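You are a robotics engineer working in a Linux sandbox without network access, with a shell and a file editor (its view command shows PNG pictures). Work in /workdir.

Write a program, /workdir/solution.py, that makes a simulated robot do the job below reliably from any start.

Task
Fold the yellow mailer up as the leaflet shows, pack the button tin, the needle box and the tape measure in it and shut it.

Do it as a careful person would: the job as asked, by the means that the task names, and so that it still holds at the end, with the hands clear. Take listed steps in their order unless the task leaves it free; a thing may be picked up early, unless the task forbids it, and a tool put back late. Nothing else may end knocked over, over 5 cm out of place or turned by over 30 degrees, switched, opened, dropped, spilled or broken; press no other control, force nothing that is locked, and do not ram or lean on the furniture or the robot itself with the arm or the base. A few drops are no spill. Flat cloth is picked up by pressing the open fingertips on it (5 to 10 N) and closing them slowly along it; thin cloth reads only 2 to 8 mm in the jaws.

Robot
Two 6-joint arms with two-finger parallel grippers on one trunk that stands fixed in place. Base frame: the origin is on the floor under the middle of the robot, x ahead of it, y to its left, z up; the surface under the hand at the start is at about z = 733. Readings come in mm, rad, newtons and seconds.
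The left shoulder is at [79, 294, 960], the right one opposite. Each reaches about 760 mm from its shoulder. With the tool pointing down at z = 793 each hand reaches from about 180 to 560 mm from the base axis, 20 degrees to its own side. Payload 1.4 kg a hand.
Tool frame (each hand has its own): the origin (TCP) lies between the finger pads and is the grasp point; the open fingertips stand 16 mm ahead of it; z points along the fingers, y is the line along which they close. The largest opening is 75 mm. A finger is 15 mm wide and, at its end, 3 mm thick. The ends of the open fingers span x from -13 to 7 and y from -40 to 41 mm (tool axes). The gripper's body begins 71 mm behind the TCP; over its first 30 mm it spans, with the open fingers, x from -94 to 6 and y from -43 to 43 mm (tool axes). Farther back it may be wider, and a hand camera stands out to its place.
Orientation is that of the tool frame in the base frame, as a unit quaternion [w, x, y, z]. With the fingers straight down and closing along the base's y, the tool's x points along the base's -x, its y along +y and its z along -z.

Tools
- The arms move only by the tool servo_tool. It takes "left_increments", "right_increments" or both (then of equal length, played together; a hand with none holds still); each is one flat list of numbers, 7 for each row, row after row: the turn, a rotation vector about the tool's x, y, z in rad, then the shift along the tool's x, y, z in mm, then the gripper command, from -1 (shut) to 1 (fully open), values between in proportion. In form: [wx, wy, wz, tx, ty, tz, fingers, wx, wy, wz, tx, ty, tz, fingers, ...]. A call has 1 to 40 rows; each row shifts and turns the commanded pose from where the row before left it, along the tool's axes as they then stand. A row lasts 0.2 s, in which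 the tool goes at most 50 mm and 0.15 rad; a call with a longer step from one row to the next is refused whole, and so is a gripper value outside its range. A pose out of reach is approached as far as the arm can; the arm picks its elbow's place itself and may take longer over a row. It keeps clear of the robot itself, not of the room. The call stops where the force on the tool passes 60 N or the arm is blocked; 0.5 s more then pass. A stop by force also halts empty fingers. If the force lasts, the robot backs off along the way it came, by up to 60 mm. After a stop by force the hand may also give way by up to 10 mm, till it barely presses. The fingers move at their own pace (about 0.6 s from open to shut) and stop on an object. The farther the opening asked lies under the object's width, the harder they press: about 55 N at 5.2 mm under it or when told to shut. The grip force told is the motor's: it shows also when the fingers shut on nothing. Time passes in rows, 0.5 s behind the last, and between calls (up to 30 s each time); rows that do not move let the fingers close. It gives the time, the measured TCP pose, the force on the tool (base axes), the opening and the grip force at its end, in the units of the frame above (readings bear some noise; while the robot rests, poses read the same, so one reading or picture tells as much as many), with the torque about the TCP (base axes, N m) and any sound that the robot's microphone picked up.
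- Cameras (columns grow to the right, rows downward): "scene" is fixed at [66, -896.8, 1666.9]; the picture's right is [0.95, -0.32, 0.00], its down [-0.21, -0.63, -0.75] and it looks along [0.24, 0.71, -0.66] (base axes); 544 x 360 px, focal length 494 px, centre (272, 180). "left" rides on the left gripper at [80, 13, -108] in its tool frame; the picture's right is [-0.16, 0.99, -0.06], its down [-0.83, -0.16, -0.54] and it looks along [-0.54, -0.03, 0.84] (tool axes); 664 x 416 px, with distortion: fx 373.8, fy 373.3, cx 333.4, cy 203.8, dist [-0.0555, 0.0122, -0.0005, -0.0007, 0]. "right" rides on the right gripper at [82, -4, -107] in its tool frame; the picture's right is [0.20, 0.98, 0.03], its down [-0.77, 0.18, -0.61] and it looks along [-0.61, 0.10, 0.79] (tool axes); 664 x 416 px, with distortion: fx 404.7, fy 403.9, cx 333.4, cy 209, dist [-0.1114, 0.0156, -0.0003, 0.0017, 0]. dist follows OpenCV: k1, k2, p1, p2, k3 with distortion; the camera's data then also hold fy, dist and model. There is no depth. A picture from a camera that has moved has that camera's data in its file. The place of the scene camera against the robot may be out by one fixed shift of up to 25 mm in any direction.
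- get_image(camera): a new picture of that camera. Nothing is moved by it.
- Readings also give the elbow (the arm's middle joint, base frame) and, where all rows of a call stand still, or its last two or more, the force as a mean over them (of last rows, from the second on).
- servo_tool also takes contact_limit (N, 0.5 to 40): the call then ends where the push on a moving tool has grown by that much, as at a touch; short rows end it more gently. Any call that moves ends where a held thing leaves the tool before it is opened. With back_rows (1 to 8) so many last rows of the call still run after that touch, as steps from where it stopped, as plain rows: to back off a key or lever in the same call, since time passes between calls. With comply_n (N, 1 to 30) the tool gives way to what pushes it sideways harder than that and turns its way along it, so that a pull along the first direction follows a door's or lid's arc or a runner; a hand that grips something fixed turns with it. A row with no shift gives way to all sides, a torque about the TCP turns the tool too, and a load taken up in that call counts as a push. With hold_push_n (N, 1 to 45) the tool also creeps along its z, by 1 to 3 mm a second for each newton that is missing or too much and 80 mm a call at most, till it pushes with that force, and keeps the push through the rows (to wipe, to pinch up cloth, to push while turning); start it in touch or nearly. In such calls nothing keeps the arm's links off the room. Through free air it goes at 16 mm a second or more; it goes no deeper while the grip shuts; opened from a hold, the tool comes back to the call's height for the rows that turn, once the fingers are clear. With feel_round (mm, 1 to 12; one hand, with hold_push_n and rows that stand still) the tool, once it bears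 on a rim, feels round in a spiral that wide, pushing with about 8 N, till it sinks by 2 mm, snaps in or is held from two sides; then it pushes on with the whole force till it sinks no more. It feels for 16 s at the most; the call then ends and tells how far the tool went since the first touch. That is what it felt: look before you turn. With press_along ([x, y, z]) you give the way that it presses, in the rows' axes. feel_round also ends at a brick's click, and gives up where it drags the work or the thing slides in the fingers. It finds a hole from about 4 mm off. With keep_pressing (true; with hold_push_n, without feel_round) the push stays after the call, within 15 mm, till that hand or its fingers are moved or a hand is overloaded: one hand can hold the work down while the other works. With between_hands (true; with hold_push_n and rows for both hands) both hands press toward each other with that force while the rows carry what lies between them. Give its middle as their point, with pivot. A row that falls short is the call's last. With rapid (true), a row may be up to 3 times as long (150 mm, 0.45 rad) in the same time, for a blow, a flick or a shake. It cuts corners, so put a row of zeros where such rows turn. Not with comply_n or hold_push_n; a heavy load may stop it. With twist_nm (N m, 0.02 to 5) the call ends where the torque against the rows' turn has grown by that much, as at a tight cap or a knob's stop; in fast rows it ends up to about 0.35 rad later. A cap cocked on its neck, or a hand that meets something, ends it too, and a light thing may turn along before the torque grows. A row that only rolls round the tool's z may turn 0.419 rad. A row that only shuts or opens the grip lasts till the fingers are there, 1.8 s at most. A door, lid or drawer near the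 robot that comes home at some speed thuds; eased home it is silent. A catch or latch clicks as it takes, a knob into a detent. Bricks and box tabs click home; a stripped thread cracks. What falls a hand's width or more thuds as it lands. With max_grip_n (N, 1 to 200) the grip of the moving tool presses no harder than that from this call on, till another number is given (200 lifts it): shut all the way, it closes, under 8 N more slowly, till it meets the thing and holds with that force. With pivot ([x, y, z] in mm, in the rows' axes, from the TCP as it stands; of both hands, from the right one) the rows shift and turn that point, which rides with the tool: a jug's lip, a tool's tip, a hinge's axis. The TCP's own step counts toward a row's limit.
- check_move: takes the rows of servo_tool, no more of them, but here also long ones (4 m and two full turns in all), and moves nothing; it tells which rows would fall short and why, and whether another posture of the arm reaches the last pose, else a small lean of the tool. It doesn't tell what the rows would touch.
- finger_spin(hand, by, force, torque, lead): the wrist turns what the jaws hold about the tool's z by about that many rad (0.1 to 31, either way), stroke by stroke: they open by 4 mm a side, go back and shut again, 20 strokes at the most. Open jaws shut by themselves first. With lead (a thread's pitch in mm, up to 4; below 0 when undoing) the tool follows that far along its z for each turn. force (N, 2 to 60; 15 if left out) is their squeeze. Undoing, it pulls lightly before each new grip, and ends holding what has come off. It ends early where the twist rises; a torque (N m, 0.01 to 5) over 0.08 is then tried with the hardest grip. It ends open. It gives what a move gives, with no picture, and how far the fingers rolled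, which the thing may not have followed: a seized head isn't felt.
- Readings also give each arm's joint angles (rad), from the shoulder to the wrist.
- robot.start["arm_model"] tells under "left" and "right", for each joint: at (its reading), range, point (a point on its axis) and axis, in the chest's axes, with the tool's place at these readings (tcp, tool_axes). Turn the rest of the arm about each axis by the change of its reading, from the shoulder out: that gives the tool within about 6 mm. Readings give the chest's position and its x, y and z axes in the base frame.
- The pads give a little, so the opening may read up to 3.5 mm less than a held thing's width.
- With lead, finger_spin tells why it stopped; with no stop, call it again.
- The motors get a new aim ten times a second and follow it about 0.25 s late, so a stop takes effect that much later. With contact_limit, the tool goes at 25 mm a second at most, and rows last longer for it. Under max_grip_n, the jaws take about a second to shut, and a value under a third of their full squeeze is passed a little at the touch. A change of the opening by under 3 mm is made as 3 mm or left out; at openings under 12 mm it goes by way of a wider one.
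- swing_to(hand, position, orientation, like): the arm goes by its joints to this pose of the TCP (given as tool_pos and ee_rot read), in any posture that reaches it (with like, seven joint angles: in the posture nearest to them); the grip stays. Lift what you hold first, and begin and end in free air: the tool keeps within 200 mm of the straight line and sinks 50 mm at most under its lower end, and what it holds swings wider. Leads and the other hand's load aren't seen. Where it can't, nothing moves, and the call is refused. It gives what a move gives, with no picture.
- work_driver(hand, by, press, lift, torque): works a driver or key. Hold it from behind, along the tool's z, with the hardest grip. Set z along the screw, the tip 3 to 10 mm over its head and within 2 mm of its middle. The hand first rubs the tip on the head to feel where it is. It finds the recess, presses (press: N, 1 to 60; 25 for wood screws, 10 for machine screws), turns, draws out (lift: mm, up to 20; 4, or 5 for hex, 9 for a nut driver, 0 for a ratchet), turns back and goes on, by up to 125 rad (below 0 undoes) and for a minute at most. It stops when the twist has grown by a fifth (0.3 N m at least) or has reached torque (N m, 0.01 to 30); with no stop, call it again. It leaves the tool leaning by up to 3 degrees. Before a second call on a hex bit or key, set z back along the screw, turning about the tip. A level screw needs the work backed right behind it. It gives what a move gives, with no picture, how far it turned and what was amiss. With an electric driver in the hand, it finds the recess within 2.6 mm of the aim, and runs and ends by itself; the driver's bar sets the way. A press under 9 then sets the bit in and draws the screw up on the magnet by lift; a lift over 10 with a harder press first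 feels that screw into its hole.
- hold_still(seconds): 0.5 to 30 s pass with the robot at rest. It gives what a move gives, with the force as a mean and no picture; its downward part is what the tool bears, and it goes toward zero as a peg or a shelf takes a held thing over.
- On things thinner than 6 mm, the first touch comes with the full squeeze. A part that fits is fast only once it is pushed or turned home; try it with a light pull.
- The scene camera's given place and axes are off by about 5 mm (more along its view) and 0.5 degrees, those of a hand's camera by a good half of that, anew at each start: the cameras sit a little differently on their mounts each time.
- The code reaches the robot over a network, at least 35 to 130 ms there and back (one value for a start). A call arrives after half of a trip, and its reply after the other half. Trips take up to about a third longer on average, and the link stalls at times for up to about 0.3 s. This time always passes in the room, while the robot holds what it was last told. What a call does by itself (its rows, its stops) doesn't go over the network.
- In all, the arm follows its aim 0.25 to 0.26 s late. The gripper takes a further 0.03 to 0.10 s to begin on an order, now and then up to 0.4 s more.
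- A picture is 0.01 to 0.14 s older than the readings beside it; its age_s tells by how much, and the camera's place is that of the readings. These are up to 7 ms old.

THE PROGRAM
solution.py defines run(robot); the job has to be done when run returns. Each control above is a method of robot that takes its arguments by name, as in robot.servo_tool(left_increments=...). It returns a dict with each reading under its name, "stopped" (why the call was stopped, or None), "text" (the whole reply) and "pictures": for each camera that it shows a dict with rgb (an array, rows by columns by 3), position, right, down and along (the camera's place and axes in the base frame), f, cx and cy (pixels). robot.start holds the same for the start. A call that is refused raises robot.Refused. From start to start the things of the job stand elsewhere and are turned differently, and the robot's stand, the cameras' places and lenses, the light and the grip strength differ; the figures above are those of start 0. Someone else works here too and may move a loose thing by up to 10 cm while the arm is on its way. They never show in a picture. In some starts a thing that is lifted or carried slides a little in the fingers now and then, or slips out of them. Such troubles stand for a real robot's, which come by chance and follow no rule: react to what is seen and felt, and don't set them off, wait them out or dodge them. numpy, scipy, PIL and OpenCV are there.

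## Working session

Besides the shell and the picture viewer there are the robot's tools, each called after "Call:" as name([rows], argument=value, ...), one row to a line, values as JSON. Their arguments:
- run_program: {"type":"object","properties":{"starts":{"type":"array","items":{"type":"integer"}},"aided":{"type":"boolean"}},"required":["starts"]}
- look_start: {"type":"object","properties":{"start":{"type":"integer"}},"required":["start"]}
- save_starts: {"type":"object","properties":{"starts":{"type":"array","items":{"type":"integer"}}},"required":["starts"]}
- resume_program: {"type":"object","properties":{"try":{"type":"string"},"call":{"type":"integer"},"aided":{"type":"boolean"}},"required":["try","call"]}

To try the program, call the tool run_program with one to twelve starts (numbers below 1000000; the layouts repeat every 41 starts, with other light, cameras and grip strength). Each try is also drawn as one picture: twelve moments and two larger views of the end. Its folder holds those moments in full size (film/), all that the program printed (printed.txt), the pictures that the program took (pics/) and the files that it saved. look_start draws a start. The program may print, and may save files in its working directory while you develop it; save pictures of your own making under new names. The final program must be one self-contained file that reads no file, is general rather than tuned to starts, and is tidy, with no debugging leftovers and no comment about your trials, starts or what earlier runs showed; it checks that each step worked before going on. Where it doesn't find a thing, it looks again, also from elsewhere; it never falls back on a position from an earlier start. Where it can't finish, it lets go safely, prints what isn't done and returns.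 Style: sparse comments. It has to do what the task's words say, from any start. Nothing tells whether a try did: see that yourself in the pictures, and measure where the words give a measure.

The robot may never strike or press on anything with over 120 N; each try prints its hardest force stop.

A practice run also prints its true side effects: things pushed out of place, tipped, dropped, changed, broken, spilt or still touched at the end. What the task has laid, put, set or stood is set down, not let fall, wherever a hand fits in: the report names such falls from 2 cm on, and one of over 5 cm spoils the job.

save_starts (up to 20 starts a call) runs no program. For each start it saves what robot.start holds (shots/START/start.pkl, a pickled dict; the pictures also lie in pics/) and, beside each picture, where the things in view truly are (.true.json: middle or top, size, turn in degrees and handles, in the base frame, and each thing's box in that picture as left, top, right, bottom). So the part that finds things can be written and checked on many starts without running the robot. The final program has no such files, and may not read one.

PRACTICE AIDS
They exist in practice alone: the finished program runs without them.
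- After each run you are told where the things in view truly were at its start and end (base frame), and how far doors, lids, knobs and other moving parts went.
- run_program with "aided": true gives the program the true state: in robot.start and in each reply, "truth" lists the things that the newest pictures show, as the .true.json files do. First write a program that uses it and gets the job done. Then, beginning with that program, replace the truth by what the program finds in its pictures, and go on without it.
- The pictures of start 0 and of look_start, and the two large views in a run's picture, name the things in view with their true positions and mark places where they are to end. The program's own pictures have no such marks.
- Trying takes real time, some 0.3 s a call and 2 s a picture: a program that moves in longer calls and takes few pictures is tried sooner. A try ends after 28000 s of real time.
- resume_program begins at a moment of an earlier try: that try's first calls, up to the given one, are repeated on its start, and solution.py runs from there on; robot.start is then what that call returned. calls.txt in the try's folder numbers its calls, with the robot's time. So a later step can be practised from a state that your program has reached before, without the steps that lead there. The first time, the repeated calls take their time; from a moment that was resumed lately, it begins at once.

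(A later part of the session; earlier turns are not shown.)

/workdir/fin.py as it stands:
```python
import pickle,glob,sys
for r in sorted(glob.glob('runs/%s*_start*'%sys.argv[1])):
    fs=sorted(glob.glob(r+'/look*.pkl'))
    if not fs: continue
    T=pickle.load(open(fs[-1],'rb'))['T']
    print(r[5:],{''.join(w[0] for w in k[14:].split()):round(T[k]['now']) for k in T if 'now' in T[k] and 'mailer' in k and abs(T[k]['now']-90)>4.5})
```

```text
truly, at the end (base frame, mm): yellow mailer middle [400.0, 7.0, 730.0], turned -85.0 degrees; yellow mailer left wall top middle [392.0, 102.0, 785.0], turned to 84.9 degrees (shut 90.0, open 0.0); yellow mailer right wall top middle [408.0, -88.0, 785.0], turned to 92.3 degrees (shut 90.0, open 0.0); yellow mailer left outer wall middle [392.0, 105.0, 758.0], turned to 89.5 degrees (shut 90.0, open 0.0); yellow mailer left inner wall middle [392.0, 98.0, 759.0], turned to 94.4 degrees (shut 90.0, open 0.0); yellow mailer right outer wall middle [409.0, -91.0, 758.0], turned to 89.5 degrees (shut 90.0, open 0.0); yellow mailer right lid wing middle [408.0, -80.0, 763.0], turned to 88.9 degrees (shut 90.0, open 0.0); yellow mailer right inner wall middle [408.0, -84.0, 758.0], turned to 87.0 degrees (shut 90.0, open 0.0); yellow mailer lid middle [401.0, 7.0, 783.0], turned to 91.4 degrees (shut 90.0, open 0.0); yellow mailer front wall middle [341.0, 2.0, 757.0], turned to 89.4 degrees (shut 90.0, open 0.0); yellow mailer tuck flap middle [344.0, 2.0, 756.0], turned to 88.2 degrees (shut 90.0, open 0.0); yellow mailer back wall middle [458.0, 12.0, 758.0], turned to 91.0 degrees (shut 90.0, open 0.0)
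truly, parts that move: yellow mailer right wall top turns from 90 (shut) to 0 (open) degrees: 0 at the start, 0 to 99.5 on the way, 92.3 at the end; yellow mailer right inner wall turns from 90 (shut) to 0 (open) degrees: 0 at the start, 0 to 109.2 on the way, 87 at the end; yellow mailer right outer wall turns from 90 (shut) to 0 (open) degrees: -0 at the start, -0 to 90.5 on the way, 89.5 at the end; yellow mailer right front ear turns from 90 (shut) to 0 (open) degrees: -0 at the start, -29.7 to 152.6 on the way, 89.5 at the end; yellow mailer right back ear turns from 90 (shut) to 0 (open) degrees: 0 at the start, 0 to 151.4 on the way, 89.5 at the end; yellow mailer front wall turns from 90 (shut) to 0 (open) degrees: 0 at the start, 0 to 147.2 on the way, 89.4 at the end; yellow mailer left front ear turns from 90 (shut) to 0 (open) degrees: -0 at the start, -29.7 to 156.1 on the way, 89.5 at the end; yellow mailer back wall turns from 90 (shut) to 0 (open) degrees: -0 at the start, -0 to 91.4 on the way, 91 at the end

start 19: the program ran to its end; ended at 2001 s after 1302 calls; force stops 0; side effects: mk box left back ear is still touched; mk box right side is still touched; mk box right inner is still touched; picture: runs/114_start19/film.png
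truly, at the start (base frame, mm): yellow mailer middle [435.0, -45.0, 732.0], turned -179.0 degrees; button tin middle [308.0, 271.0, 743.0], turned 62.0 degrees; yellow mailer inside top [435.0, -49.0, 734.0], turned -179.0 degrees; needle box middle [463.0, 243.0, 741.0], turned -2.0 degrees; tape measure middle [334.0, -390.0, 740.0], turned -166.0 degrees; yellow mailer right front ear middle [312.0, 38.0, 732.0], turned to -0.0 degrees (shut 90.0, open 0.0); yellow mailer front wall middle [433.0, 41.0, 732.0], turned to 0.0 degrees (shut 90.0, open 0.0); yellow mailer right back ear middle [316.0, -133.0, 732.0], turned to 0.0 degrees (shut 90.0, open 0.0); yellow mailer right lid wing middle [331.0, -220.0, 732.0], turned to 0.0 degrees (shut 90.0, open 0.0); yellow mailer right outer wall middle [309.0, -48.0, 732.0], turned to -0.0 degrees (shut 90.0, open 0.0); yellow mailer right wall top middle [278.0, -48.0, 732.0], turned to 0.0 degrees (shut 90.0, open 0.0); yellow mailer right inner wall middle [248.0, -49.0, 732.0], turned to 0.0 degrees (shut 90.0, open 0.0); yellow mailer back wall middle [436.0, -132.0, 732.0], turned to -0.0 degrees (shut 90.0, open 0.0); yellow mailer lid middle [438.0, -217.0, 732.0], turned to -0.0 degrees (shut 90.0, open 0.0); yellow mailer left front ear middle [554.0, 42.0, 732.0], turned to -0.0 degrees (shut 90.0, open 0.0); yellow mailer tuck flap middle [440.0, -298.0, 732.0], turned to -0.0 degrees (shut 90.0, open 0.0)
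truly, at the end (base frame, mm): yellow mailer middle [401.0, 13.0, 733.0], turned -86.0 degrees; button tin middle [375.0, 394.0, 743.0], turned 130.0 degrees; needle box middle [369.0, 492.0, 741.0], turned 30.0 degrees; tape measure middle [334.0, -390.0, 740.0], turned -166.0 degrees; yellow mailer left back ear middle [427.0, 110.0, 758.0], turned to 89.4 degrees (shut 90.0, open 0.0); yellow mailer right outer wall middle [407.0, -85.0, 761.0], turned to 89.3 degrees (shut 90.0, open 0.0); yellow mailer right inner wall middle [406.0, -70.0, 769.0], turned to 120.1 degrees (shut 90.0, open 0.0); yellow mailer right front ear middle [372.0, -84.0, 761.0], turned to 89.8 degrees (shut 90.0, open 0.0); yellow mailer right wall top middle [407.0, -83.0, 791.0], turned to 36.0 degrees (shut 90.0, open 0.0); yellow mailer left outer wall middle [393.0, 139.0, 733.0], turned to 0.8 degrees (shut 90.0, open 0.0); yellow mailer left front ear middle [360.0, 109.0, 760.0], turned to 82.3 degrees (shut 90.0, open 0.0); yellow mailer left wall top middle [391.0, 170.0, 733.0], turned to 0.0 degrees (shut 90.0, open 0.0); yellow mailer left lid wing middle [454.0, 124.0, 846.0], turned to 0.0 degrees (shut 90.0, open 0.0); yellow mailer front wall middle [340.0, 10.0, 760.0], turned to 86.2 degrees (shut 90.0, open 0.0); yellow mailer left inner wall middle [389.0, 200.0, 733.0], turned to -0.0 degrees (shut 90.0, open 0.0); yellow mailer back wall middle [459.0, 17.0, 760.0], turned to 91.8 degrees (shut 90.0, open 0.0)
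truly, parts that move: yellow mailer right front ear turns from 90 (shut) to 0 (open) degrees: -0 at the start, -25.3 to 161.1 on the way, 89.8 at the end; yellow mailer front wall turns from 90 (shut) to 0 (open) degrees: 0 at the start, 0 to 145.3 on the way, 86.2 at the end; yellow mailer right back ear turns from 90 (shut) to 0 (open) degrees: 0 at the start, 0 to 153.6 on the way, 89.8 at the end; yellow mailer right lid wing turns from 90 (shut) to 0 (open) degrees: 0 at the start, -4.5 to 1.3 on the way, -2.3 at the end; yellow mailer right outer wall turns from 90 (shut) to 0 (open) degrees: -0 at the start, -0 to 91.4 on the way, 89.3 at the end; yellow mailer right wall top turns from 90 (shut) to 0 (open) degrees: 0 at the start, -1.6 to 86.6 on the way, 36 at the end; yellow mailer right inner wall turns from 90 (shut) to 0 (open) degrees: 0 at the start, 0 to 142.4 on the way, 120.1 at the end; yellow mailer back wall turns from 90 (shut) to 0 (open) degrees: -0 at the start, -0 to 92.3 on the way, 91.8 at the end
```

```bash
cd /workdir && cat src/sides.py && python3 fin.py 114; cat ov.sh lg.sh
```

```text
ROLL = ' outer', ' top', ' inner'


def rolled(wall, curl, r):
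    """A point on the outside of the right inner wall, and that wall's axes."""
    R, t = fold({'right outer': wall, 'right top': 0.8 * curl, 'right inner': 0.2 * curl})['right inner']
    return R @ vec(160.1 + r, -3, -1.5) + t, R


def astride(tilt):
    """Tool axes with the pads along the right wall, pointing in by this tilt and leaning away from the lid."""
    return ry(tilt) @ stance(-90, 90, 27)


class Sides(Walls):
    """Rolls the side walls over the ears and locks their tabs in the slots."""

    def braced(self, s, force):
        return self.aim(s).moved(push=self.way(s, -force, 0, -16))

    def prop_back(self, s):
        """Holds the back wall upright, and the mailer down, by a back ear."""
        pinch = self.take_ear(s, 25, 27)
        self.go({s: [self.swung(pinch, (0, 59, 1.5), rx(a), (0, 0, -min(2 + a / 3, 9)))
                     for a in np.linspace(0, 91 - self.box['back'], 8)]}, 50)
        self.go({s: self.aim(s).moved(push=-16 * UP)})
        self.box['back'] = 90

    def clamp_side(self, s):
        def pinch(z, gap, force=0):
            return self.pose(s, (95, 0.45 * (25 - z), z), (-90, 90, 26), gap, push=(0, 0, -force))

        self.go({s: [pinch(85, 36), pinch(25, 36)]})
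        if not 5 < self.grip(s) < 14:
            raise Trouble('the side wall is not in the fingers')
        self.go({s: pinch(25, 0, 16)})

    def raise_side(self, s):
        """Lifts the wall by its edge on the lower finger, and starts its curl."""
        def under(wall, curl, force=0.0):
            edge, R = rolled(wall, curl, 51.6)
            p = edge - ry(-max(45, wall + curl)) @ vec(16, 3, 0)
            return self.pose(s, p, astride(45), 44, (1, 0, 0), force * R[:, 2])

        wall, holding = self.box[HAND[s] + ' outer'], self.aim(-s)
        start = under(max(10, wall - 8), 0)
        if wall < 20:
            # Tipping the whole blank a little lifts the flat wall's edge over the fingertip.
            self.go({-s: self.swung(holding, (-98 * s, 0, 0), ry(-5 * s), (0, 0, -10))})
        self.go({s: [start.moved(self.way(s, 30, 0, 70)), start.moved(self.way(s, 30, 0, 0)), start]})
        self.go({s: under(max(14, wall), 8, 0.5), -s: holding}, 50)
        self.go({s: [under(a, 18 + a / 11, 1 + a / 110) for a in np.linspace(max(25, wall), 90, 5)]}, 70)
        self.go({s: [under(90, 50, 3), under(90, 80, 3.6)], -s: self.braced(-s, 2)}, 50)
        self.rig.wait(5)
        self.go({s: [under(90, 50, 1), under(75, 32), under(55, 26), under(55, 26).moved(self.way(s, 45, 0, 35))],
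                 -s: holding}, 70)
        self.box.update({HAND[s] + part: a for part, a in zip(ROLL, (52, 42, 3))})

    def roll_side(self, s):
        """The upper finger rolls the inner wall over while the lower one keeps the outer wall upright."""
        def upper(wall, curl, force=0.0):
            return self.pose(s, rolled(wall, curl, 13)[0] + 2 * UP, astride(52), 38, (-1, 0, 0), (-force, 0, 0))

        def lower(z, tilt, gap):
            return self.pose(s, (100, -3, z), astride(tilt), gap, (1, 0, 0), (-tilt / 20, 0, 0))

        wall, top, inner = (self.box[HAND[s] + part] for part in ROLL)
        curl = np.clip(top + inner, 50, 80)
        start = upper(wall - 12, curl)
        self.go({s: [start.moved(self.way(s, 35, 0, 75)), start.moved(self.way(s, 35, 0, 15)), start]})
        self.go({s: [upper(a, curl, a / 36) for a in np.linspace(wall, 90, 4)],
                 -s: [self.braced(-s, force) for force in (0, 1, 2)]}, 50)
        way = [upper(90, a, 2.5) for a in np.arange(curl + 15, 80, 15)] + [lower(*step) for step in (
            (31, 52, 36), (28, 49, 35), (25, 42, 35), (22, 33, 35), (19, 22, 34), (16, 11, 32), (12, 0, 30))]
        self.rig.bear(HAND[s], [(pose, -UP) for pose in way], 4, 12, 40)
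        down = self.at(s).p[2] < way[-1].p[2] + 10
        self.go({s: self.at(s).moved(gap=30), -s: self.braced(-s, 0)}, 40)
        if not down:
            self.grip(s, 50)
            self.go({s: upper(60, 30).moved(gap=50)}, 60)
        return down

    def lock_side(self, s):
        """Closes the doubled wall in small steps, so that its tabs come to rest over their slots and drop in."""
        def pinch(z, gap, force=0):
            return self.pose(s, (95, -3, z), astride(0), gap, push=(0, 0, -force))

        clicks = self.rig.clicks
        self.go({s: pinch(11, 30)}, 40, rest=1)
        for gap in np.arange(12.5, 8, -0.7):
            self.grip(s, gap + 4)
            self.grip(s, gap)
            if self.rig.clicks > clicks:
                break
        else:
            self.grip(s, 14)
            self.go({s: pinch(19, 14)}, 40, rest=1)
            self.grip(s, force=10)
            self.go({s: pinch(19, 0, 22)}, rest=4)
        self.let_go(s, 35)

    def seat_side(self, s, most):
        def top(z, force=0):
            return self.pose(s, (92.5, -4, z), astride(0), push=(0, 0, -force))

        self.go({s: [top(75), top(63)]})
        self.rig.settle(HAND[s])
        self.go({s: [top(59, force) for force in np.repeat((6, 16, most), (3, 3, 5))] + [top(59), top(90)]})

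    def fold_side(self, s):
        creases, front = {HAND[s] + part: (0, 90) for part in ROLL}, {'front': (70, 100)}
        ear = HAND[s] + ' front ear'
        self.centre_tray({'back': (20, 95), **front, **({ear: (40, 120)} if self.box[HAND[s] + ' outer'] < 25 else {})})
        if self.box[ear] < 81:
            self.sweep_front_ear(s)
            self.centre_tray({'back': (20, 95), **front})
        if self.box[HAND[-s] + ' outer'] > 80:
            self.clamp_side(-s)
        else:
            self.prop_back(-s)
        clicks, presses, home = self.rig.clicks, 0, False
        for n in range(11):
            self.look([s], creases)
            wall, *curl = (self.box[name] for name in creases)
            if wall > 72 and sum(curl) > 135:
                self.box.update(dict.fromkeys([*creases, HAND[s] + ' back ear', HAND[s] + ' front ear'], 90))
                if presses == 5 or home:
                    return self.let_go(-s, 36)
                # The tabs click a little before they are right home.
                home = self.rig.clicks >= clicks + 2
                self.look([s], front)
                self.seat_side(s, min(28 + 9 * presses, 46))
                presses += 1
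            elif wall < 25 and n > 1:
                break
            elif wall < 25 or sum(curl) < 12:
                self.raise_side(s)
            elif self.roll_side(s):
                self.lock_side(s)
                presses = 0
            self.park(s)
        raise Trouble('the %s side wall does not lock' % HAND[s])
114_start12 {}
114_start13 {}
114_start14 {'llw': 81, 'l': 31, 'tf': 69}
114_start16 {'row': 44, 'rwt': 43, 'rlw': -2, 'riw': 72, 'rbe': 84, 'tf': 1, 'l': -4, 'low': 0, 'lwt': 0, 'lbe': 96, 'llw': 0, 'liw': 0}
114_start18 {'lwt': 85}
114_start19 {'rbe': 83, 'rlw': -1, 'row': 41, 'rwt': 27, 'riw': 84, 'l': -4, 'tf': 0, 'llw': 0, 'low': 1, 'lfe': 82, 'lwt': 0, 'liw': 0}
114_start22 {}
114_start27 {'row': 52, 'lbe': 72, 'llw': -1, 'rwt': 46, 'rbe': 82, 'rfe': 85, 'riw': 54, 'liw': 0, 'lwt': 0, 'rlw': 0, 'l': -1, 'tf': 0, 'low': 1, 'lfe': 75}
114_start4 {}
114_start7 {}
# overview of the newest run (or run $1)
n=${1:-$(ls runs | tail -1 | cut -c1-3)}; for d in runs/${n}_start*; do echo "== $d $(grep '^CK' $d/log.txt | awk '{printf "%s:%s ",$2,$NF}') $(tail -1 $d/log.txt)"; grep -E '>>|Error|  !' $d/log.txt | grep -v -E "heard: [a-z ,]*click|held thing left" | cut -c1-${2:-150} | head -${3:-10}; done
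# lg.sh [start glob] [grep pattern] : logs of the newest run
n=$(ls runs | tail -1 | cut -c1-3); for d in runs/${n}_start${1:-*}; do echo "== $d"; grep -E "${2:-.}" $d/log.txt | cut -c1-230; done
```

```bash
cd /workdir && for s in 27 14 16 19 18; do echo "== $s"; grep -n -i "trouble\|not done\|^step\|STEP" runs/114_start$s/log.txt | cut -c1-150 | tail -22; done
```

```text
== 27
72:  >> trouble: a move was cut short: None
77:  >> trouble: the back ear is not in the fingers
79:  >> trouble: the back ear is not in the fingers
== 14
112:  >> trouble: the mailer is not as expected
114:  >> trouble: the left hand cannot reach [412. 149. 867.]
116:  >> trouble: the left hand cannot reach [407. 165. 884.]
== 16
88:  >> trouble: the right side wall does not lock
== 19
90:  >> trouble: the right side wall does not lock
139:  >> trouble: the right side wall does not lock
== 18
```

```bash
cd /workdir && sed -n 52,82p runs/114_start27/log.txt | cut -c1-230; echo; sed -n 55,100p runs/114_start16/log.txt | cut -c1-200
```

```text
 421  627s sweep_front_ear: f=87 box(406,3,-91) err(1,0,-1)
CK 8 sweep_front_ear 1 call 421
 426  633s look_round 874 0.88: f=87~87 LfE=-13~-13 box(406,1,-90) err(1,-2,0)
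 431  644s sweep_front_ear 332 0.86: f=90~90 box(406,0,-90) err(1,-3,1) r e(0,-1,-1) P(0,0,-18) g2
 439  665s sweep_front_ear 324 0.83: LfE=93~93 box(406,0,-90) err(1,-3,1) r e(0,-1,-1) P(0,0,-18) g2
 443  670s sweep_front_ear: f=87 box(406,0,-90) err(1,-3,1)
CK 9 sweep_front_ear -1 call 443
 448  676s look_round 916 0.87: f=87~87 b=~39 RfE=85~86 box(406,0,-90) err(0,-3,0)
 455  690s fold_side 410 0.90: b=90 Ro=~-1 Rt=~-1 Ri=-0~-0 box(408,0,-89) err(0,-1,0) l e(0,-2,3) P(0,0,-16) g2
 465  714s fold_side 373 0.87: Ro=~53 Rt=44~41 Ri=2~6 box(406,-2,-89) err(-1,-2,0) l e(2,0,4) P(0,0,-16) g2
      bear 0.0
  ! 493 ['stopped in row 4 (right hand): the held thing left the tool; the commanded pose is now the measured one']
      resync right (-2,0,0) (0,1,0)
 509  778s fold_side 408 0.86: Ro=~89 Rt=70~88 Ri=~75 RfE=90 box(411,1,-88) err(-2,1,0) r e(0,3,7) P(0,0,0) g75 l e(1,2,4) P(0,0,-16) g2
 511  781s fold_side 398 0.89: f=86~87 box(411,1,-88) err(-1,1,0) r e(0,3,7) P(0,0,0) g75 l e(1,2,4) P(0,0,-16) g2
 517  793s fold_side 405 0.91: Ro=~89 Rt=70~90 Ri=~90 box(412,0,-88) err(0,0,0) l e(1,2,4) P(0,0,-16) g2
 519  796s fold_side 404 0.91: f=86~87 box(412,0,-88) err(0,0,0) l e(1,2,4) P(0,0,-16) g2
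 529  812s fold_side 405 0.91: Ro=~89 Rt=70~88 Ri=~75 box(412,-1,-88) err(0,-1,0) l e(0,2,4) P(0,0,-16) g2
 531  816s fold_side 406 0.91: f=86~87 box(412,-1,-88) err(0,-1,0) l e(0,2,4) P(0,0,-16) g2
  ! 537 ["right hand out of reach, approached as far as the arm can: row 16 (row 16: the arm would meet the robot's body; short by 11.0 mm and 0.035 rad)"]
  >> trouble: a move was cut short: None
      resync right (-74,-52,-38) (17,31,8)
      resync left (-19,17,-30) (-10,19,-3)
 557  851s look_round 642 0.69: f=~88 b=~74 Ro=84 Rt=50 Ri=57 LbE=72 LfE=75 box(365,15,-67) err(0,1,0)
 568  873s look_round 783 0.73: f=~88 b=~73 box(405,1,-90) err(0,0,0)
  >> trouble: the back ear is not in the fingers
 585  893s look_round 649 0.61: f=87~87 b=~51 Ro=52 Rt=46 Ri=54 RbE=82 RfE=85 box(411,-5,-86) err(0,-2,1)
  >> trouble: the back ear is not in the fingers
FAILED
 601  915s end: box(411,-5,-86) err(0,-2,1)
real 1219s

CK 9 sweep_front_ear -1 call 422
 427  648s look_round 877 0.90: f=88~88 b=~39 RfE=88~89 box(406,-2,-89) err(1,0,-1)
 434  662s fold_side 359 0.89: b=92 Ro=~-1 Rt=~-0 Ri=~2 box(408,1,-88) err(2,3,-1) l e(0,-1,1) P(0,0,-16) g2
 444  686s fold_side 337 0.88: Ro=~52 Rt=39~41 Ri=6~5 LbE=90 box(406,2,-88) err(0,1,0) l e(-1,0,2) P(0,0,-16) g2
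  ! 449 ['stopped in row 1 (right hand): the held thing left the tool; the commanded pose is now the measured one']
      bear 0.0
      resync right (-3,0,-5) (2,1,1)
 488  749s fold_side 319 0.91: Ro=~54 Rt=43~56 Ri=67~56 box(408,3,-88) err(0,1,0) l e(0,3,2) P(0,0,-16) g2
      bear 0.0
 528  806s fold_side 332 0.93: Ro=~54 Rt=43~58 Ri=71~58 box(409,3,-89) err(2,0,0) l e(-1,3,2) P(0,0,-16) g2
      bear 0.0
 568  863s fold_side 328 0.90: Ro=~54 Rt=43~58 Ri=71~57 LbE=92 box(407,3,-90) err(1,-1,0) l e(-2,3,1) P(0,0,-16) g2
      bear 0.0
 608  928s fold_side 321 0.90: Ro=~54 Rt=43~58 Ri=72~58 box(406,4,-91) err(1,-1,-1) l e(0,3,1) P(0,0,-16) g2
  ! 617 ['stopped in row 2 (right hand): the held thing left the tool; the commanded pose is now the measured one']
      bear 0.0
      resync right (-2,-2,-3) (1,1,-1)
 651  991s fold_side 326 0.90: Ro=~54 Rt=43~62 Ri=72~55 box(404,6,-91) err(-1,0,0) l e(0,3,1) P(0,0,-16) g2
  ! 660 ['stopped in row 2 (right hand): the held thing left the tool; the commanded pose is now the measured one']
      bear 0.0
      resync right (-2,-1,-3) (1,1,0)
 694 1052s fold_side 329 0.91: lid=-2 Ro=~54 Rt=43~69 Ri=72~48 LbE=95 box(400,5,-94) err(-1,0,0) l e(2,2,0) P(0,0,-16) g2
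      bear 0.0
  ! 710 ['stopped in row 1 (right hand): the held thing left the tool; the commanded pose is now the measured one']
      resync right (-1,-2,1) (0,0,0)
 737 1127s fold_side 328 0.90: Ro=~55 Rt=43~69 Ri=72~49 box(398,4,-94) err(-1,0,0) r e(1,4,7) P(0,0,0) g75 l e(4,2,1) P(0,0,-16) g2
      bear 0.0
  ! 754 ['stopped in row 2 (right hand): the held thing left the tool; the commanded pose is now the measured one']
      resync right (0,-2,2) (0,0,0)
 780 1193s fold_side 331 0.90: Ro=~54 Rt=43~66 Ri=72~51 box(398,4,-94) err(-1,0,0) r e(0,4,8) P(0,0,0) g75 l e(1,3,0) P(0,0,-16) g2
      bear 0.0
 820 1249s fold_side 325 0.90: lid=-5 Ro=~54 Rt=43~66 Ri=72~51 box(400,4,-94) err(1,-1,-1) l e(1,4,0) P(0,0,-16) g2
      bear 0.0
  >> trouble: the right side wall does not lock
      resync left (1,-1,-1) (0,0,0)
 875 1331s look_round 847 0.86: f=87~87 b=~48 Ro=49 Rt=39 Ri=66 LbE=86 box(387,5,-98) err(-1,-1,0)
 887 1350s look_round 799 0.82: f=88~88 b=~47 Ro=44 RbE=84 box(406,-8,-89) err(1,-2,-1)
 894 1361s fold_side 337 0.92: Ro=~45 Rt=39~48 Ri=66~57 LbE=89 box(408,-6,-88) err(2,1,-1) l e(1,-2,-1) P(0,0,-16) g2
      bear 0.0
 934 1417s fold_side 321 0.88: Ro=~54 Rt=43~68 Ri=72~48 LbE=91 box(406,-5,-90) err(1,-1,-1) l e(-2,-1,-2) P(0,0,-16) g2
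      bear 0.0
 974 1475s fold_side 333 0.91: Ro=~54 Rt=43~59 Ri=72~57 box(405,-3,-90) err(1,-1,-1) l e(-1,-2,-2) P(0,0,-16) g2
      bear 0.0
1014 1530s fold_side 324 0.89: Ro=~54 Rt=43~60 Ri=72~56 LbE=93 box(403,-1,-91) err(1,-1,-1) l e(-1,-2,-2) P(0,0,-16) g2
  ! 1018 ['stopped in row 1 (right hand): the held thing left the tool; the commanded pose is now the measured one']
      bear 0.0
```

```bash
cd /workdir && cat src/rig.py src/dev2.py
```

```text
TIP = vec(0, 0, 16)


class Trouble(Exception):
    pass


class Pose:
    """Where a hand's fingertips (midway between them) are, its axes, its opening and the force it exerts."""

    def __init__(self, p, R, gap=0.0, push=(0, 0, 0)):
        self.p, self.R, self.gap, self.push = np.array(p, float), R, float(gap), np.array(push, float)

    def moved(self, d=(0, 0, 0), gap=None, push=(0, 0, 0)):
        return Pose(self.p + d, self.R, self.gap if gap is None else gap, push)

    def toward(self, other, t):
        return Pose(self.p + t * (other.p - self.p), self.R @ turn(t * turn_of(self.R.T @ other.R)),
                    self.gap + t * (other.gap - self.gap), self.push + t * (other.push - self.push))


def stance(camera, toward=0.0, tilt=0.0):
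    """Tool axes: upright with the camera at this bearing, then tilted to point toward a bearing."""
    return rz(toward) @ ry(-tilt) @ rz(camera + 180 - toward) @ DOWN


class Rig:
    """Moves both hands through true poses."""

    def __init__(self, robot):
        self.robot, self.last = robot, robot.start
        self.arm = {h: Arm(h) for h in HANDS}
        self.sent, self.aim, self.q, self.lead = {h: self.read(h) for h in HANDS}, {}, {}, {}
        self.clicks, self.carried, self.adrift, self.chest = 0, {}, set(), 166
        for h in HANDS:
            self.adopt(h, self.last[h + '_opening'])

    def read(self, h):
        return np.array(self.last[h + '_tool_pos']), from_quat(self.last[h + '_ee_rot'])

    def angles(self, h):
        """The joint angles, with the flex under load that the motors don't see."""
        q = solve_arm(h, *self.read(h))[0]
        return q - FLEX * (solve_arm(h, *self.sent[h])[0] - self.lead[h] - q)

    def at(self, h):
        p, R = self.arm[h].true(self.angles(h))
        return Pose(p + R @ TIP, R, self.last[h + '_opening'])

    def holds(self):
        return all(self.last[h + '_opening'] > 0.75 * width for h, width in self.carried.items())

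    def adopt(self, h, gap):
        self.lead[h] = np.zeros(6)
        self.q[h], self.aim[h] = self.angles(h), self.at(h).moved(gap=gap)

    def rebase(self, h):
        p, R = self.arm[h].true(self.q[h])
        self.aim[h] = Pose(p + R @ TIP, R, self.aim[h].gap)

    def joints(self, h, pose):
        return self.arm[h].joints(pose.p - pose.R @ TIP, pose.R)

    def reaches(self, h, *poses):
        """Whether the arm takes these poses with room to spare, clear of the robot's chest."""
        for pose in poses:
            q, room = self.joints(h, pose)
            if room < 0.1:
                return False
            solids = self.arm[h].solids(q, pose.gap)
            corners = np.concatenate([*solids[:2], solids[2] + (16, 0, 0), solids[3], *solids[-2:]])
            if ((corners[:, 0] < self.chest) & (corners[:, 2] < 915)).any():
                return False
        return True

    def command(self, h, pose):
        q, room = self.joints(h, pose)
        if room < 0.005:
            raise Trouble('the %s hand cannot reach %s' % (h, pose.p.round()))
        # The command leads each joint by its friction.
        lead = self.lead[h]
        self.lead[h] = np.clip(lead + 3 * (q - self.q[h]), np.minimum(lead, -DRAG), np.maximum(lead, DRAG))
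        self.lead[h] += (np.clip(self.lead[h], -DRAG, DRAG) - self.lead[h]) * np.minimum(1, 10 * abs(q - self.q[h]))
        P, A, p, R = chain(h, q)
        wind = np.cross(A, p + R @ TIP - P) @ pose.push / STIFFNESS
        self.aim[h], self.q[h] = pose, q
        return Pose(*chain(h, q + self.lead[h] + wind)[2:], pose.gap)

    def row(self, h, pose):
        p0, R0 = self.sent[h]
        self.sent[h] = pose.p, pose.R
        return [*turn_of(R0.T @ pose.R), *(R0.T @ (pose.p - p0)), np.clip(pose.gap / 37.5 - 1, -1, 1)]

    def paced(self, orders):
        """The same orders, with steps put in where they lie more than a row apart."""
        steps = {h: [Pose(*self.sent[h])] for h in orders}
        for poses in zip(*orders.values()):
            legs = {h: (steps[h][-1], pose) for h, pose in zip(orders, poses)}
            n = int(max(max(np.linalg.norm(b.p - a.p) / 48, np.linalg.norm(turn_of(a.R.T @ b.R)) / 0.145)
                        for a, b in legs.values())) + 1
            for h, (a, b) in legs.items():
                steps[h] += [a.toward(b, (k + 1) / n).moved(gap=b.gap) for k in range(n)]
        return {h: poses[1:] for h, poses in steps.items()}

    def send(self, orders, options):
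        """Plays the first of these orders; gives those that are left."""
        orders, sent, done = self.paced(orders), dict(self.sent), 40
        idle = {h: self.read(h) for h in HANDS if h not in orders}
        rows = {h + '_increments': [float(x) for pose in poses[:done] for x in self.row(h, pose)]
                for h, poses in orders.items()}
        try:
            self.hear(self.robot.servo_tool(**rows, **options))
        except self.robot.Refused as why:
            self.sent = sent
            raise Trouble(str(why))
        stopped = self.last['stopped']
        if stopped or 'short' in self.last['text']:
            self.sent, self.adrift = {h: idle.get(h, self.read(h)) for h in HANDS}, set(HANDS)
            self.chest += 10 * ("robot's body" in self.last['text'])
            if not self.holds() or 'left the tool' not in str(stopped):
                raise Trouble('a move was cut short: %s' % stopped)
            # A stop also takes the push off the hand that holds the work.
            done = int(stopped.split('row')[1].split()[0])
            count = max(map(len, orders.values()))
            orders = {h: orders.get(h, [Pose(*sent[h], self.aim[h].gap)] * count) for h in HANDS}
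            orders = {h: poses + poses[-1:] for h, poses in orders.items()}
        return {h: poses[done:] for h, poses in orders.items()}

    def play(self, paths, **options):
        gaps = {h: self.aim[h].gap for h in HANDS}
        try:
            orders = {h: [self.command(h, pose) for pose in path] for h, path in paths.items()}
            while all(orders.values()):
                orders = self.send(orders, options)
        except Trouble:
            for h in HANDS:
                self.adopt(h, gaps[h] and self.last[h + '_opening'])
            raise

    def resync(self, h):
        """After a stop the command is known only roughly. It lies midway between the rests reached from two sides."""
        self.adrift.discard(h)
        q, rests = solve_arm(h, *self.sent[h])[0], []
        for swing in (0.025, -0.025):
            self.send({h: [Pose(*chain(h, q + k * swing)[2:], self.aim[h].gap) for k in (1, 1, 0.5, 0, 0)]}, {})
            rests.append(solve_arm(h, *self.read(h))[0])
        self.sent[h], self.lead[h] = chain(h, np.mean(rests, axis=0))[2:], DRAG.copy()

    def hear(self, reply):
        self.last = reply
        self.clicks += reply['text'].count('click')

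    def wait(self, seconds):
        self.hear(self.robot.hold_still(seconds=seconds))

    def go(self, ways, speed=120.0, rest=0, **options):
        """Takes each named hand through its poses, in step with the other."""
        ways = {h: [w] if isinstance(w, Pose) else list(w) for h, w in ways.items()}
        paths = {h: [self.aim[h]] for h in ways}
        for i in range(max(map(len, ways.values()))):
            legs = {h: (paths[h][-1], w[min(i, len(w) - 1)]) for h, w in ways.items()}
            n = max(max(np.linalg.norm(b.p - a.p) / (0.2 * speed), np.linalg.norm(turn_of(a.R.T @ b.R)) / 0.125,
                        abs(b.gap - a.gap) / 25, np.linalg.norm(b.push - a.push) / 4, 1) for a, b in legs.values())
            n = int(np.ceil(n - 1e-6))
            for h, (a, b) in legs.items():
                paths[h] += [a.toward(b, (k + 1) / n) for k in range(n)]
        self.play({h: p[1:] + p[-1:] * rest for h, p in paths.items()}, **options)

    def detour(self, h, goal):
        """Poses on the way along which the joints turn evenly to a goal."""
        end = self.joints(h, goal)[0]
        tools = map(self.arm[h].true, np.linspace(self.q[h], end, 2 + int(5 * abs(end - self.q[h]).max()))[1:-1])
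        return [Pose(p + R @ TIP, R, goal.gap) for p, R in tools] + [goal]

    def settle(self, *hands, within=0.8):
        """Trims the commands of hands in free air till they stand where they should."""
        for _ in range(4):
            off = [h for h in hands if np.linalg.norm(self.at(h).p - self.aim[h].p) > within]
            if not off:
                return
            for h in off:
                self.lead[h] = np.clip(self.lead[h] + self.q[h] - self.angles(h), -3 * DRAG, 3 * DRAG)
            self.play({h: [self.aim[h]] for h in off})

    def give(self, h, pose):
        """The matrix that tells how far (mm) the fingertips yield to a force."""
        P, A, p, R = chain(h, self.joints(h, pose)[0])
        levers = np.cross(A, p + R @ TIP - P)
        return levers.T / STIFFNESS @ levers

    def bear(self, h, steps, force=0.0, most=12.0, speed=70.0):
        """Follows (pose, way) steps against a resistance, pushing along each way as hard as it takes."""
        for i, (pose, way) in enumerate(steps + steps[-1:] * 4):
            self.go({h: pose.moved(push=pose.push + force * way)}, speed)
            lag = (pose.p - self.at(h).p) @ way
            if i >= len(steps) - 1 and (abs(lag) < 1.2 or force >= most):
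                break
            force = np.clip(force + lag / (way @ self.give(h, pose) @ way), 0, most)
        return force

    def follow(self, ways, most=11.0):
        """Keeps the fingertips to these poses, whichever way a light load pushes them."""
        push, count = {h: self.aim[h].push for h in ways}, max(map(len, ways.values()))
        for i in range(count + 4):
            self.go({h: way[min(i, len(way) - 1)].moved(push=push[h]) for h, way in ways.items()}, 40)
            lags = {h: self.aim[h].p - self.at(h).p for h in ways}
            if i >= count - 1 and max(map(np.linalg.norm, lags.values())) < 2:
                break
            for h, lag in lags.items():
                push[h] = push[h] + np.linalg.solve(self.give(h, self.aim[h]) + 0.5 * np.eye(3), lag)
                push[h] *= most / max(most, np.linalg.norm(push[h]))


import pickle,os,sys,io,traceback,time
np.set_printoptions(precision=1,suppress=True,linewidth=200)
NAME={k:'yellow mailer '+{'front':'front wall','back':'back wall','tuck':'tuck flap'}.get(k,k.replace('outer','outer wall').replace('inner','inner wall').replace('top','wall top').replace('wing','lid wing')) for k in CREASES}
SHORT=lambda k:''.join({'left':'L','right':'R','front':'f','back':'b','ear':'E','outer':'o','inner':'i','top':'t','wing':'W'}.get(w,w) for w in k.split())
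I=lambda v:'('+','.join('%d'%round(x) for x in v)+')'
JOB=[]
LOG=open('log.txt','w',1)
def log(*a): print(*a,file=LOG)
class Spy:
    def __init__(s,robot): s.r=robot;s.n=0;s.left=LIMIT;s.start=robot.start;s.Refused=robot.Refused;s.T={};s.told={};s.off=None;s.t=0
    def __getattr__(s,k):
        def f(**kw):
            s.left-=1;assert s.left!=0,'LIMIT'
            s.n+=1;r=getattr(s.r,k)(**kw);s.t=r.get('t',s.t)
            if k=='get_image': s.T.update({t['name']:dict(t,n=s.n) for t in r.get('truth') or []})
            else:
                notes=[l for l in r['text'].split('\n') if l and 'stops so far' not in l and not l.startswith(('left_','right_','left joints','right joints','chest','t:','truth'))]
                if notes: log('  !',s.n,str(notes)[:250])
            return r
        return f
def dump(o,f):
    class P(pickle.Pickler):
        def persistent_id(s,x): return 'robot' if isinstance(x,Spy) else x.__name__ if isinstance(x,type) and globals().get(x.__name__) is x else None
    with open(f,'wb') as h: P(h).dump(o)
def undump(f,spy):
    class U(pickle.Unpickler):
        def persistent_load(s,x): return spy if x=='robot' else globals()[x]
    return U(open(f,'rb')).load()
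def tell(j,tag,est=()):
    spy=j.rig.robot;T=spy.T;m=T.get('yellow mailer');o=[]
    for k in CREASES:
        a=T.get(NAME[k],{}).get('now')
        if k in est: o.append('%s=%s~%.0f'%(SHORT(k),'' if a is None or T[NAME[k]].get('n',0)<spy.n-2 else '%.0f'%a,j.box[k]));spy.told[k]=a or 0
        elif a is not None and abs(a-spy.told.get(k,0))>1.9: o.append('%s=%.0f'%(SHORT(k),a));spy.told[k]=a
    b=vec(*(j.box[k] for k in PLACE));tag[0]==' ' or o.append('box'+I(b))
    if m:
        e=b-(*m['centre'][:2],m['yaw']);e[2]=wrap(e[2])
        if tag in('survey','study'): spy.off=e
        o.append('err'+I(e-(0 if spy.off is None else spy.off))+(' tilt%d'%m['tilt'] if m['tilt'] else ''))
    for s,h in HAND.items():
        e=(j.at(s).p-j.aim(s).p)@rz(j.box['yaw'])
        if np.linalg.norm(e)>7 or j.aim(s).push.any(): o.append('%s e%s P%s g%.0f'%(h[0],I(e),I(j.aim(s).push@rz(j.box['yaw'])),j.at(s).gap)+(' F'+I(j.rig.last[h+'_force']@rz(j.box['yaw'])) if j.aim(s).push[2]<-22 else ''))
    log('%4d %4ds %s:'%(spy.n,spy.t,tag),*o)
def peek(j,tag,*cams):
    if j.rig.robot.T:
        for c in cams or('scene',): j.rig.robot.get_image(camera=c)
        tell(j,tag)
look0,go0,sighted0,bear0=Bench.look,Bench.go,Setup.sighted,Rig.bear
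def look(j,sides,ranges={},earlier=[],**k):
    tag=sys._getframe(1).f_code.co_name;before=dict(j.box);views0=j.views;got=list(earlier)
    j.views=lambda *s:got.extend(views0(*s)) or got[-len(s):]
    try: fit=look0(j,sides,ranges,earlier,**k);tag+=' %d %.2f'%(fit.met,fit.share);return fit
    except Trouble: tag+=' FAILED';raise
    finally:
        del j.views;tell(j,tag,ranges)
        dump(dict(before=before,after=dict(j.box),ranges=ranges,T=j.rig.robot.T,off=j.rig.robot.off,tints=j.sight.tints,views=[dict(n=v.n,hand=v.hand,p=v.p,R=v.R,f=v.f,c=v.c,dist=v.dist,free=np.packbits(v.free>0)) for v in got]),'look%04d.pkl'%j.rig.robot.n)
def go(j,*a,**k):
    f=sys._getframe(1)
    if '+'+f.f_code.co_name in TRACE:
        ways={s:[w] if isinstance(w,Pose) else list(w) for s,w in a[0].items()}
        for i in range(max(map(len,ways.values()))):
            go0(j,{s:w[min(i,len(w)-1)] for s,w in ways.items()},*a[1:],**k);peek(j,'  %s+%d.%d'%(f.f_code.co_name,f.f_lineno-f.f_code.co_firstlineno,i),*CAMS)
        return
    go0(j,*a,**k)
    if f.f_code.co_name in TRACE: peek(j,'  %s+%d'%(f.f_code.co_name,f.f_lineno-f.f_code.co_firstlineno),*CAMS)
grip0=Bench.grip
def grip(j,*a,**k):
    r=grip0(j,*a,**k)
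    if '+'+sys._getframe(1).f_code.co_name in TRACE: peek(j,'  grip %.1f'%r,*CAMS)
    return r
Bench.grip=grip
def sighted(j,thing,*a):
    r=sighted0(j,thing,*a);t=j.rig.robot.T.get(thing.name);log('%4d  '%j.rig.robot.n,thing.name,I(thing.p),'seen',r and I([*r.p,r.yaw]),t and 'true'+I([*(t['centre']+j.rig.robot.off*(1,1,0)),t['yaw'],t['tilt']]))
    v=a[0][0];im=v.rgb[:,:,::-1].copy();U=lambda X:np.round(v.project(np.array(X))[0]).astype('i4');o=(r or thing).outline();P=j.rig.at(v.hand)
    for z in(0,thing.height): cv2.polylines(im,[U(o+z*UP)],True,(0,255,0) if r else (0,0,255))
    for y in(-.5,.5): cv2.polylines(im,[U([P.p+P.R@(x,y*P.gap,z) for x,z in((6,-30),(6,0),(-6,0),(-31,-30))])],False,(0,255,255))
    cv2.imwrite('s%04d.png'%j.rig.robot.n,im);return r
def bear(g,*a,**k):
    r=bear0(g,*a,**k);log('      bear %.1f'%r);return r
Bench.look,Bench.go,Setup.sighted,Rig.bear=look,go,sighted,bear
view0=Sight.view
def view(t,h):
    v=view0(t,h);v.n=t.rig.robot.n;return v
Sight.view=view
play0=Rig.go
def rgo(g,ways,*a,**k):
    play0(g,ways,*a,**k)
    if '+'+sys._getframe(1).f_code.co_name in TRACE: peek(JOB[0],'    '+sys._getframe(1).f_code.co_name,*CAMS)
    if sys._getframe(1).f_code.co_name in TRACE:
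        x=''
        if g.robot.T and sys._getframe(1).f_code.co_name=='follow':
            g.nf=getattr(g,'nf',0)+1
            if g.nf%2: return
            h=list(ways)[0];g.robot.get_image(camera='scene');b=JOB[0].box;A=[g.robot.T[NAME[k]]['now'] for k in('lid','tuck')];p,R=spot('tuck',vec(0,228.7,0),*A);m=g.robot.T['yellow mailer']
            x='L%.0f T%.0f r'%tuple(A)+I((((g.at(h).p-g.at(h).R[:,1]*np.sign(g.at(h).R[0,1])*g.at(h).gap/2-origin(b))@rz(b['yaw'])-p)@R)[1:])+I([*m['centre'][:2],m['yaw'],m['tilt']])
        log('   ',g.robot.n,*['e'+I((g.at(h).p-g.aim[h].p)@rz(-90))+'P'+I(g.aim[h].push@rz(-90)) for h in ways],x)
Rig.go=rgo
print0=print
def print(*a,**k): print0(*a,**k) if 'file' in k else print0('  >>',*a,file=LOG)
def run(robot):
    spy=Spy(robot);start=os.getcwd().split('start')[-1].split('_')[0];done=0;t0=time.time()
    key=lambda r:np.r_[r['left_tool_pos'],r['right_tool_pos'],r['t']]
    if robot.start['t']>0:
        f=min(('/workdir/ck2/'+k for k in os.listdir('/workdir/ck2') if k.split('_')[0]==start),key=lambda k:abs(np.array(k[:-4].split('_')[1:],float)-key(robot.start)).sum())
        j,done,d=undump(f,spy);spy.__dict__.update(d);j.rig.__dict__.setdefault('adrift',set());j.rig.__dict__.setdefault('chest',166);j.posts=BESIDE_LID if done>15 else OVER_TRAY;log('resumed',f,key(robot.start))
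    else: j=Job(spy)
    JOB.append(j)
    try:
        for i,(_,step,*args) in enumerate(j.steps()):
            if i<done: continue
            name=step.__name__;assert j.perform(step,*args)
            spy.T and spy.get_image(camera='scene');j.rig.wait(.5);tell(j,name);log('CK',i,name,*args,'call',spy.n);os.makedirs('/workdir/ck2',exist_ok=True)
            dump((j,i+1,{k:spy.__dict__[k] for k in('n','T','told','off')}),'/workdir/ck2/%s_%s.pkl'%(start,'_'.join('%.1f'%x for x in key(j.rig.last))))
            if i==STOP or done-i-1==STOP: break
    except (Exception,SystemExit) as e: log('LIMIT' if str(e)=='LIMIT' else 'FAILED' if isinstance(e,AssertionError) else traceback.format_exc()[-700:]);peek(j,'end','left','right','scene')
    log('real %ds'%(time.time()-t0))
sync0=Rig.resync
def resync(g,h):
    a=g.sent[h];sync0(g,h);log('      resync',h,I(g.sent[h][0]-a[0]),I(np.degrees(turn_of(a[1].T@g.sent[h][1]))))
Rig.resync=resync
perform0=Job.perform
def perform(j,step,*a):
    def loud(*a):
        try: step(*a)
        except Trouble: raise
        except Exception as e:
            if str(e)=='LIMIT': raise SystemExit('LIMIT')
            log(traceback.format_exc()[-500:]);raise
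    return perform0(j,loud,*a)
Job.perform=perform
```

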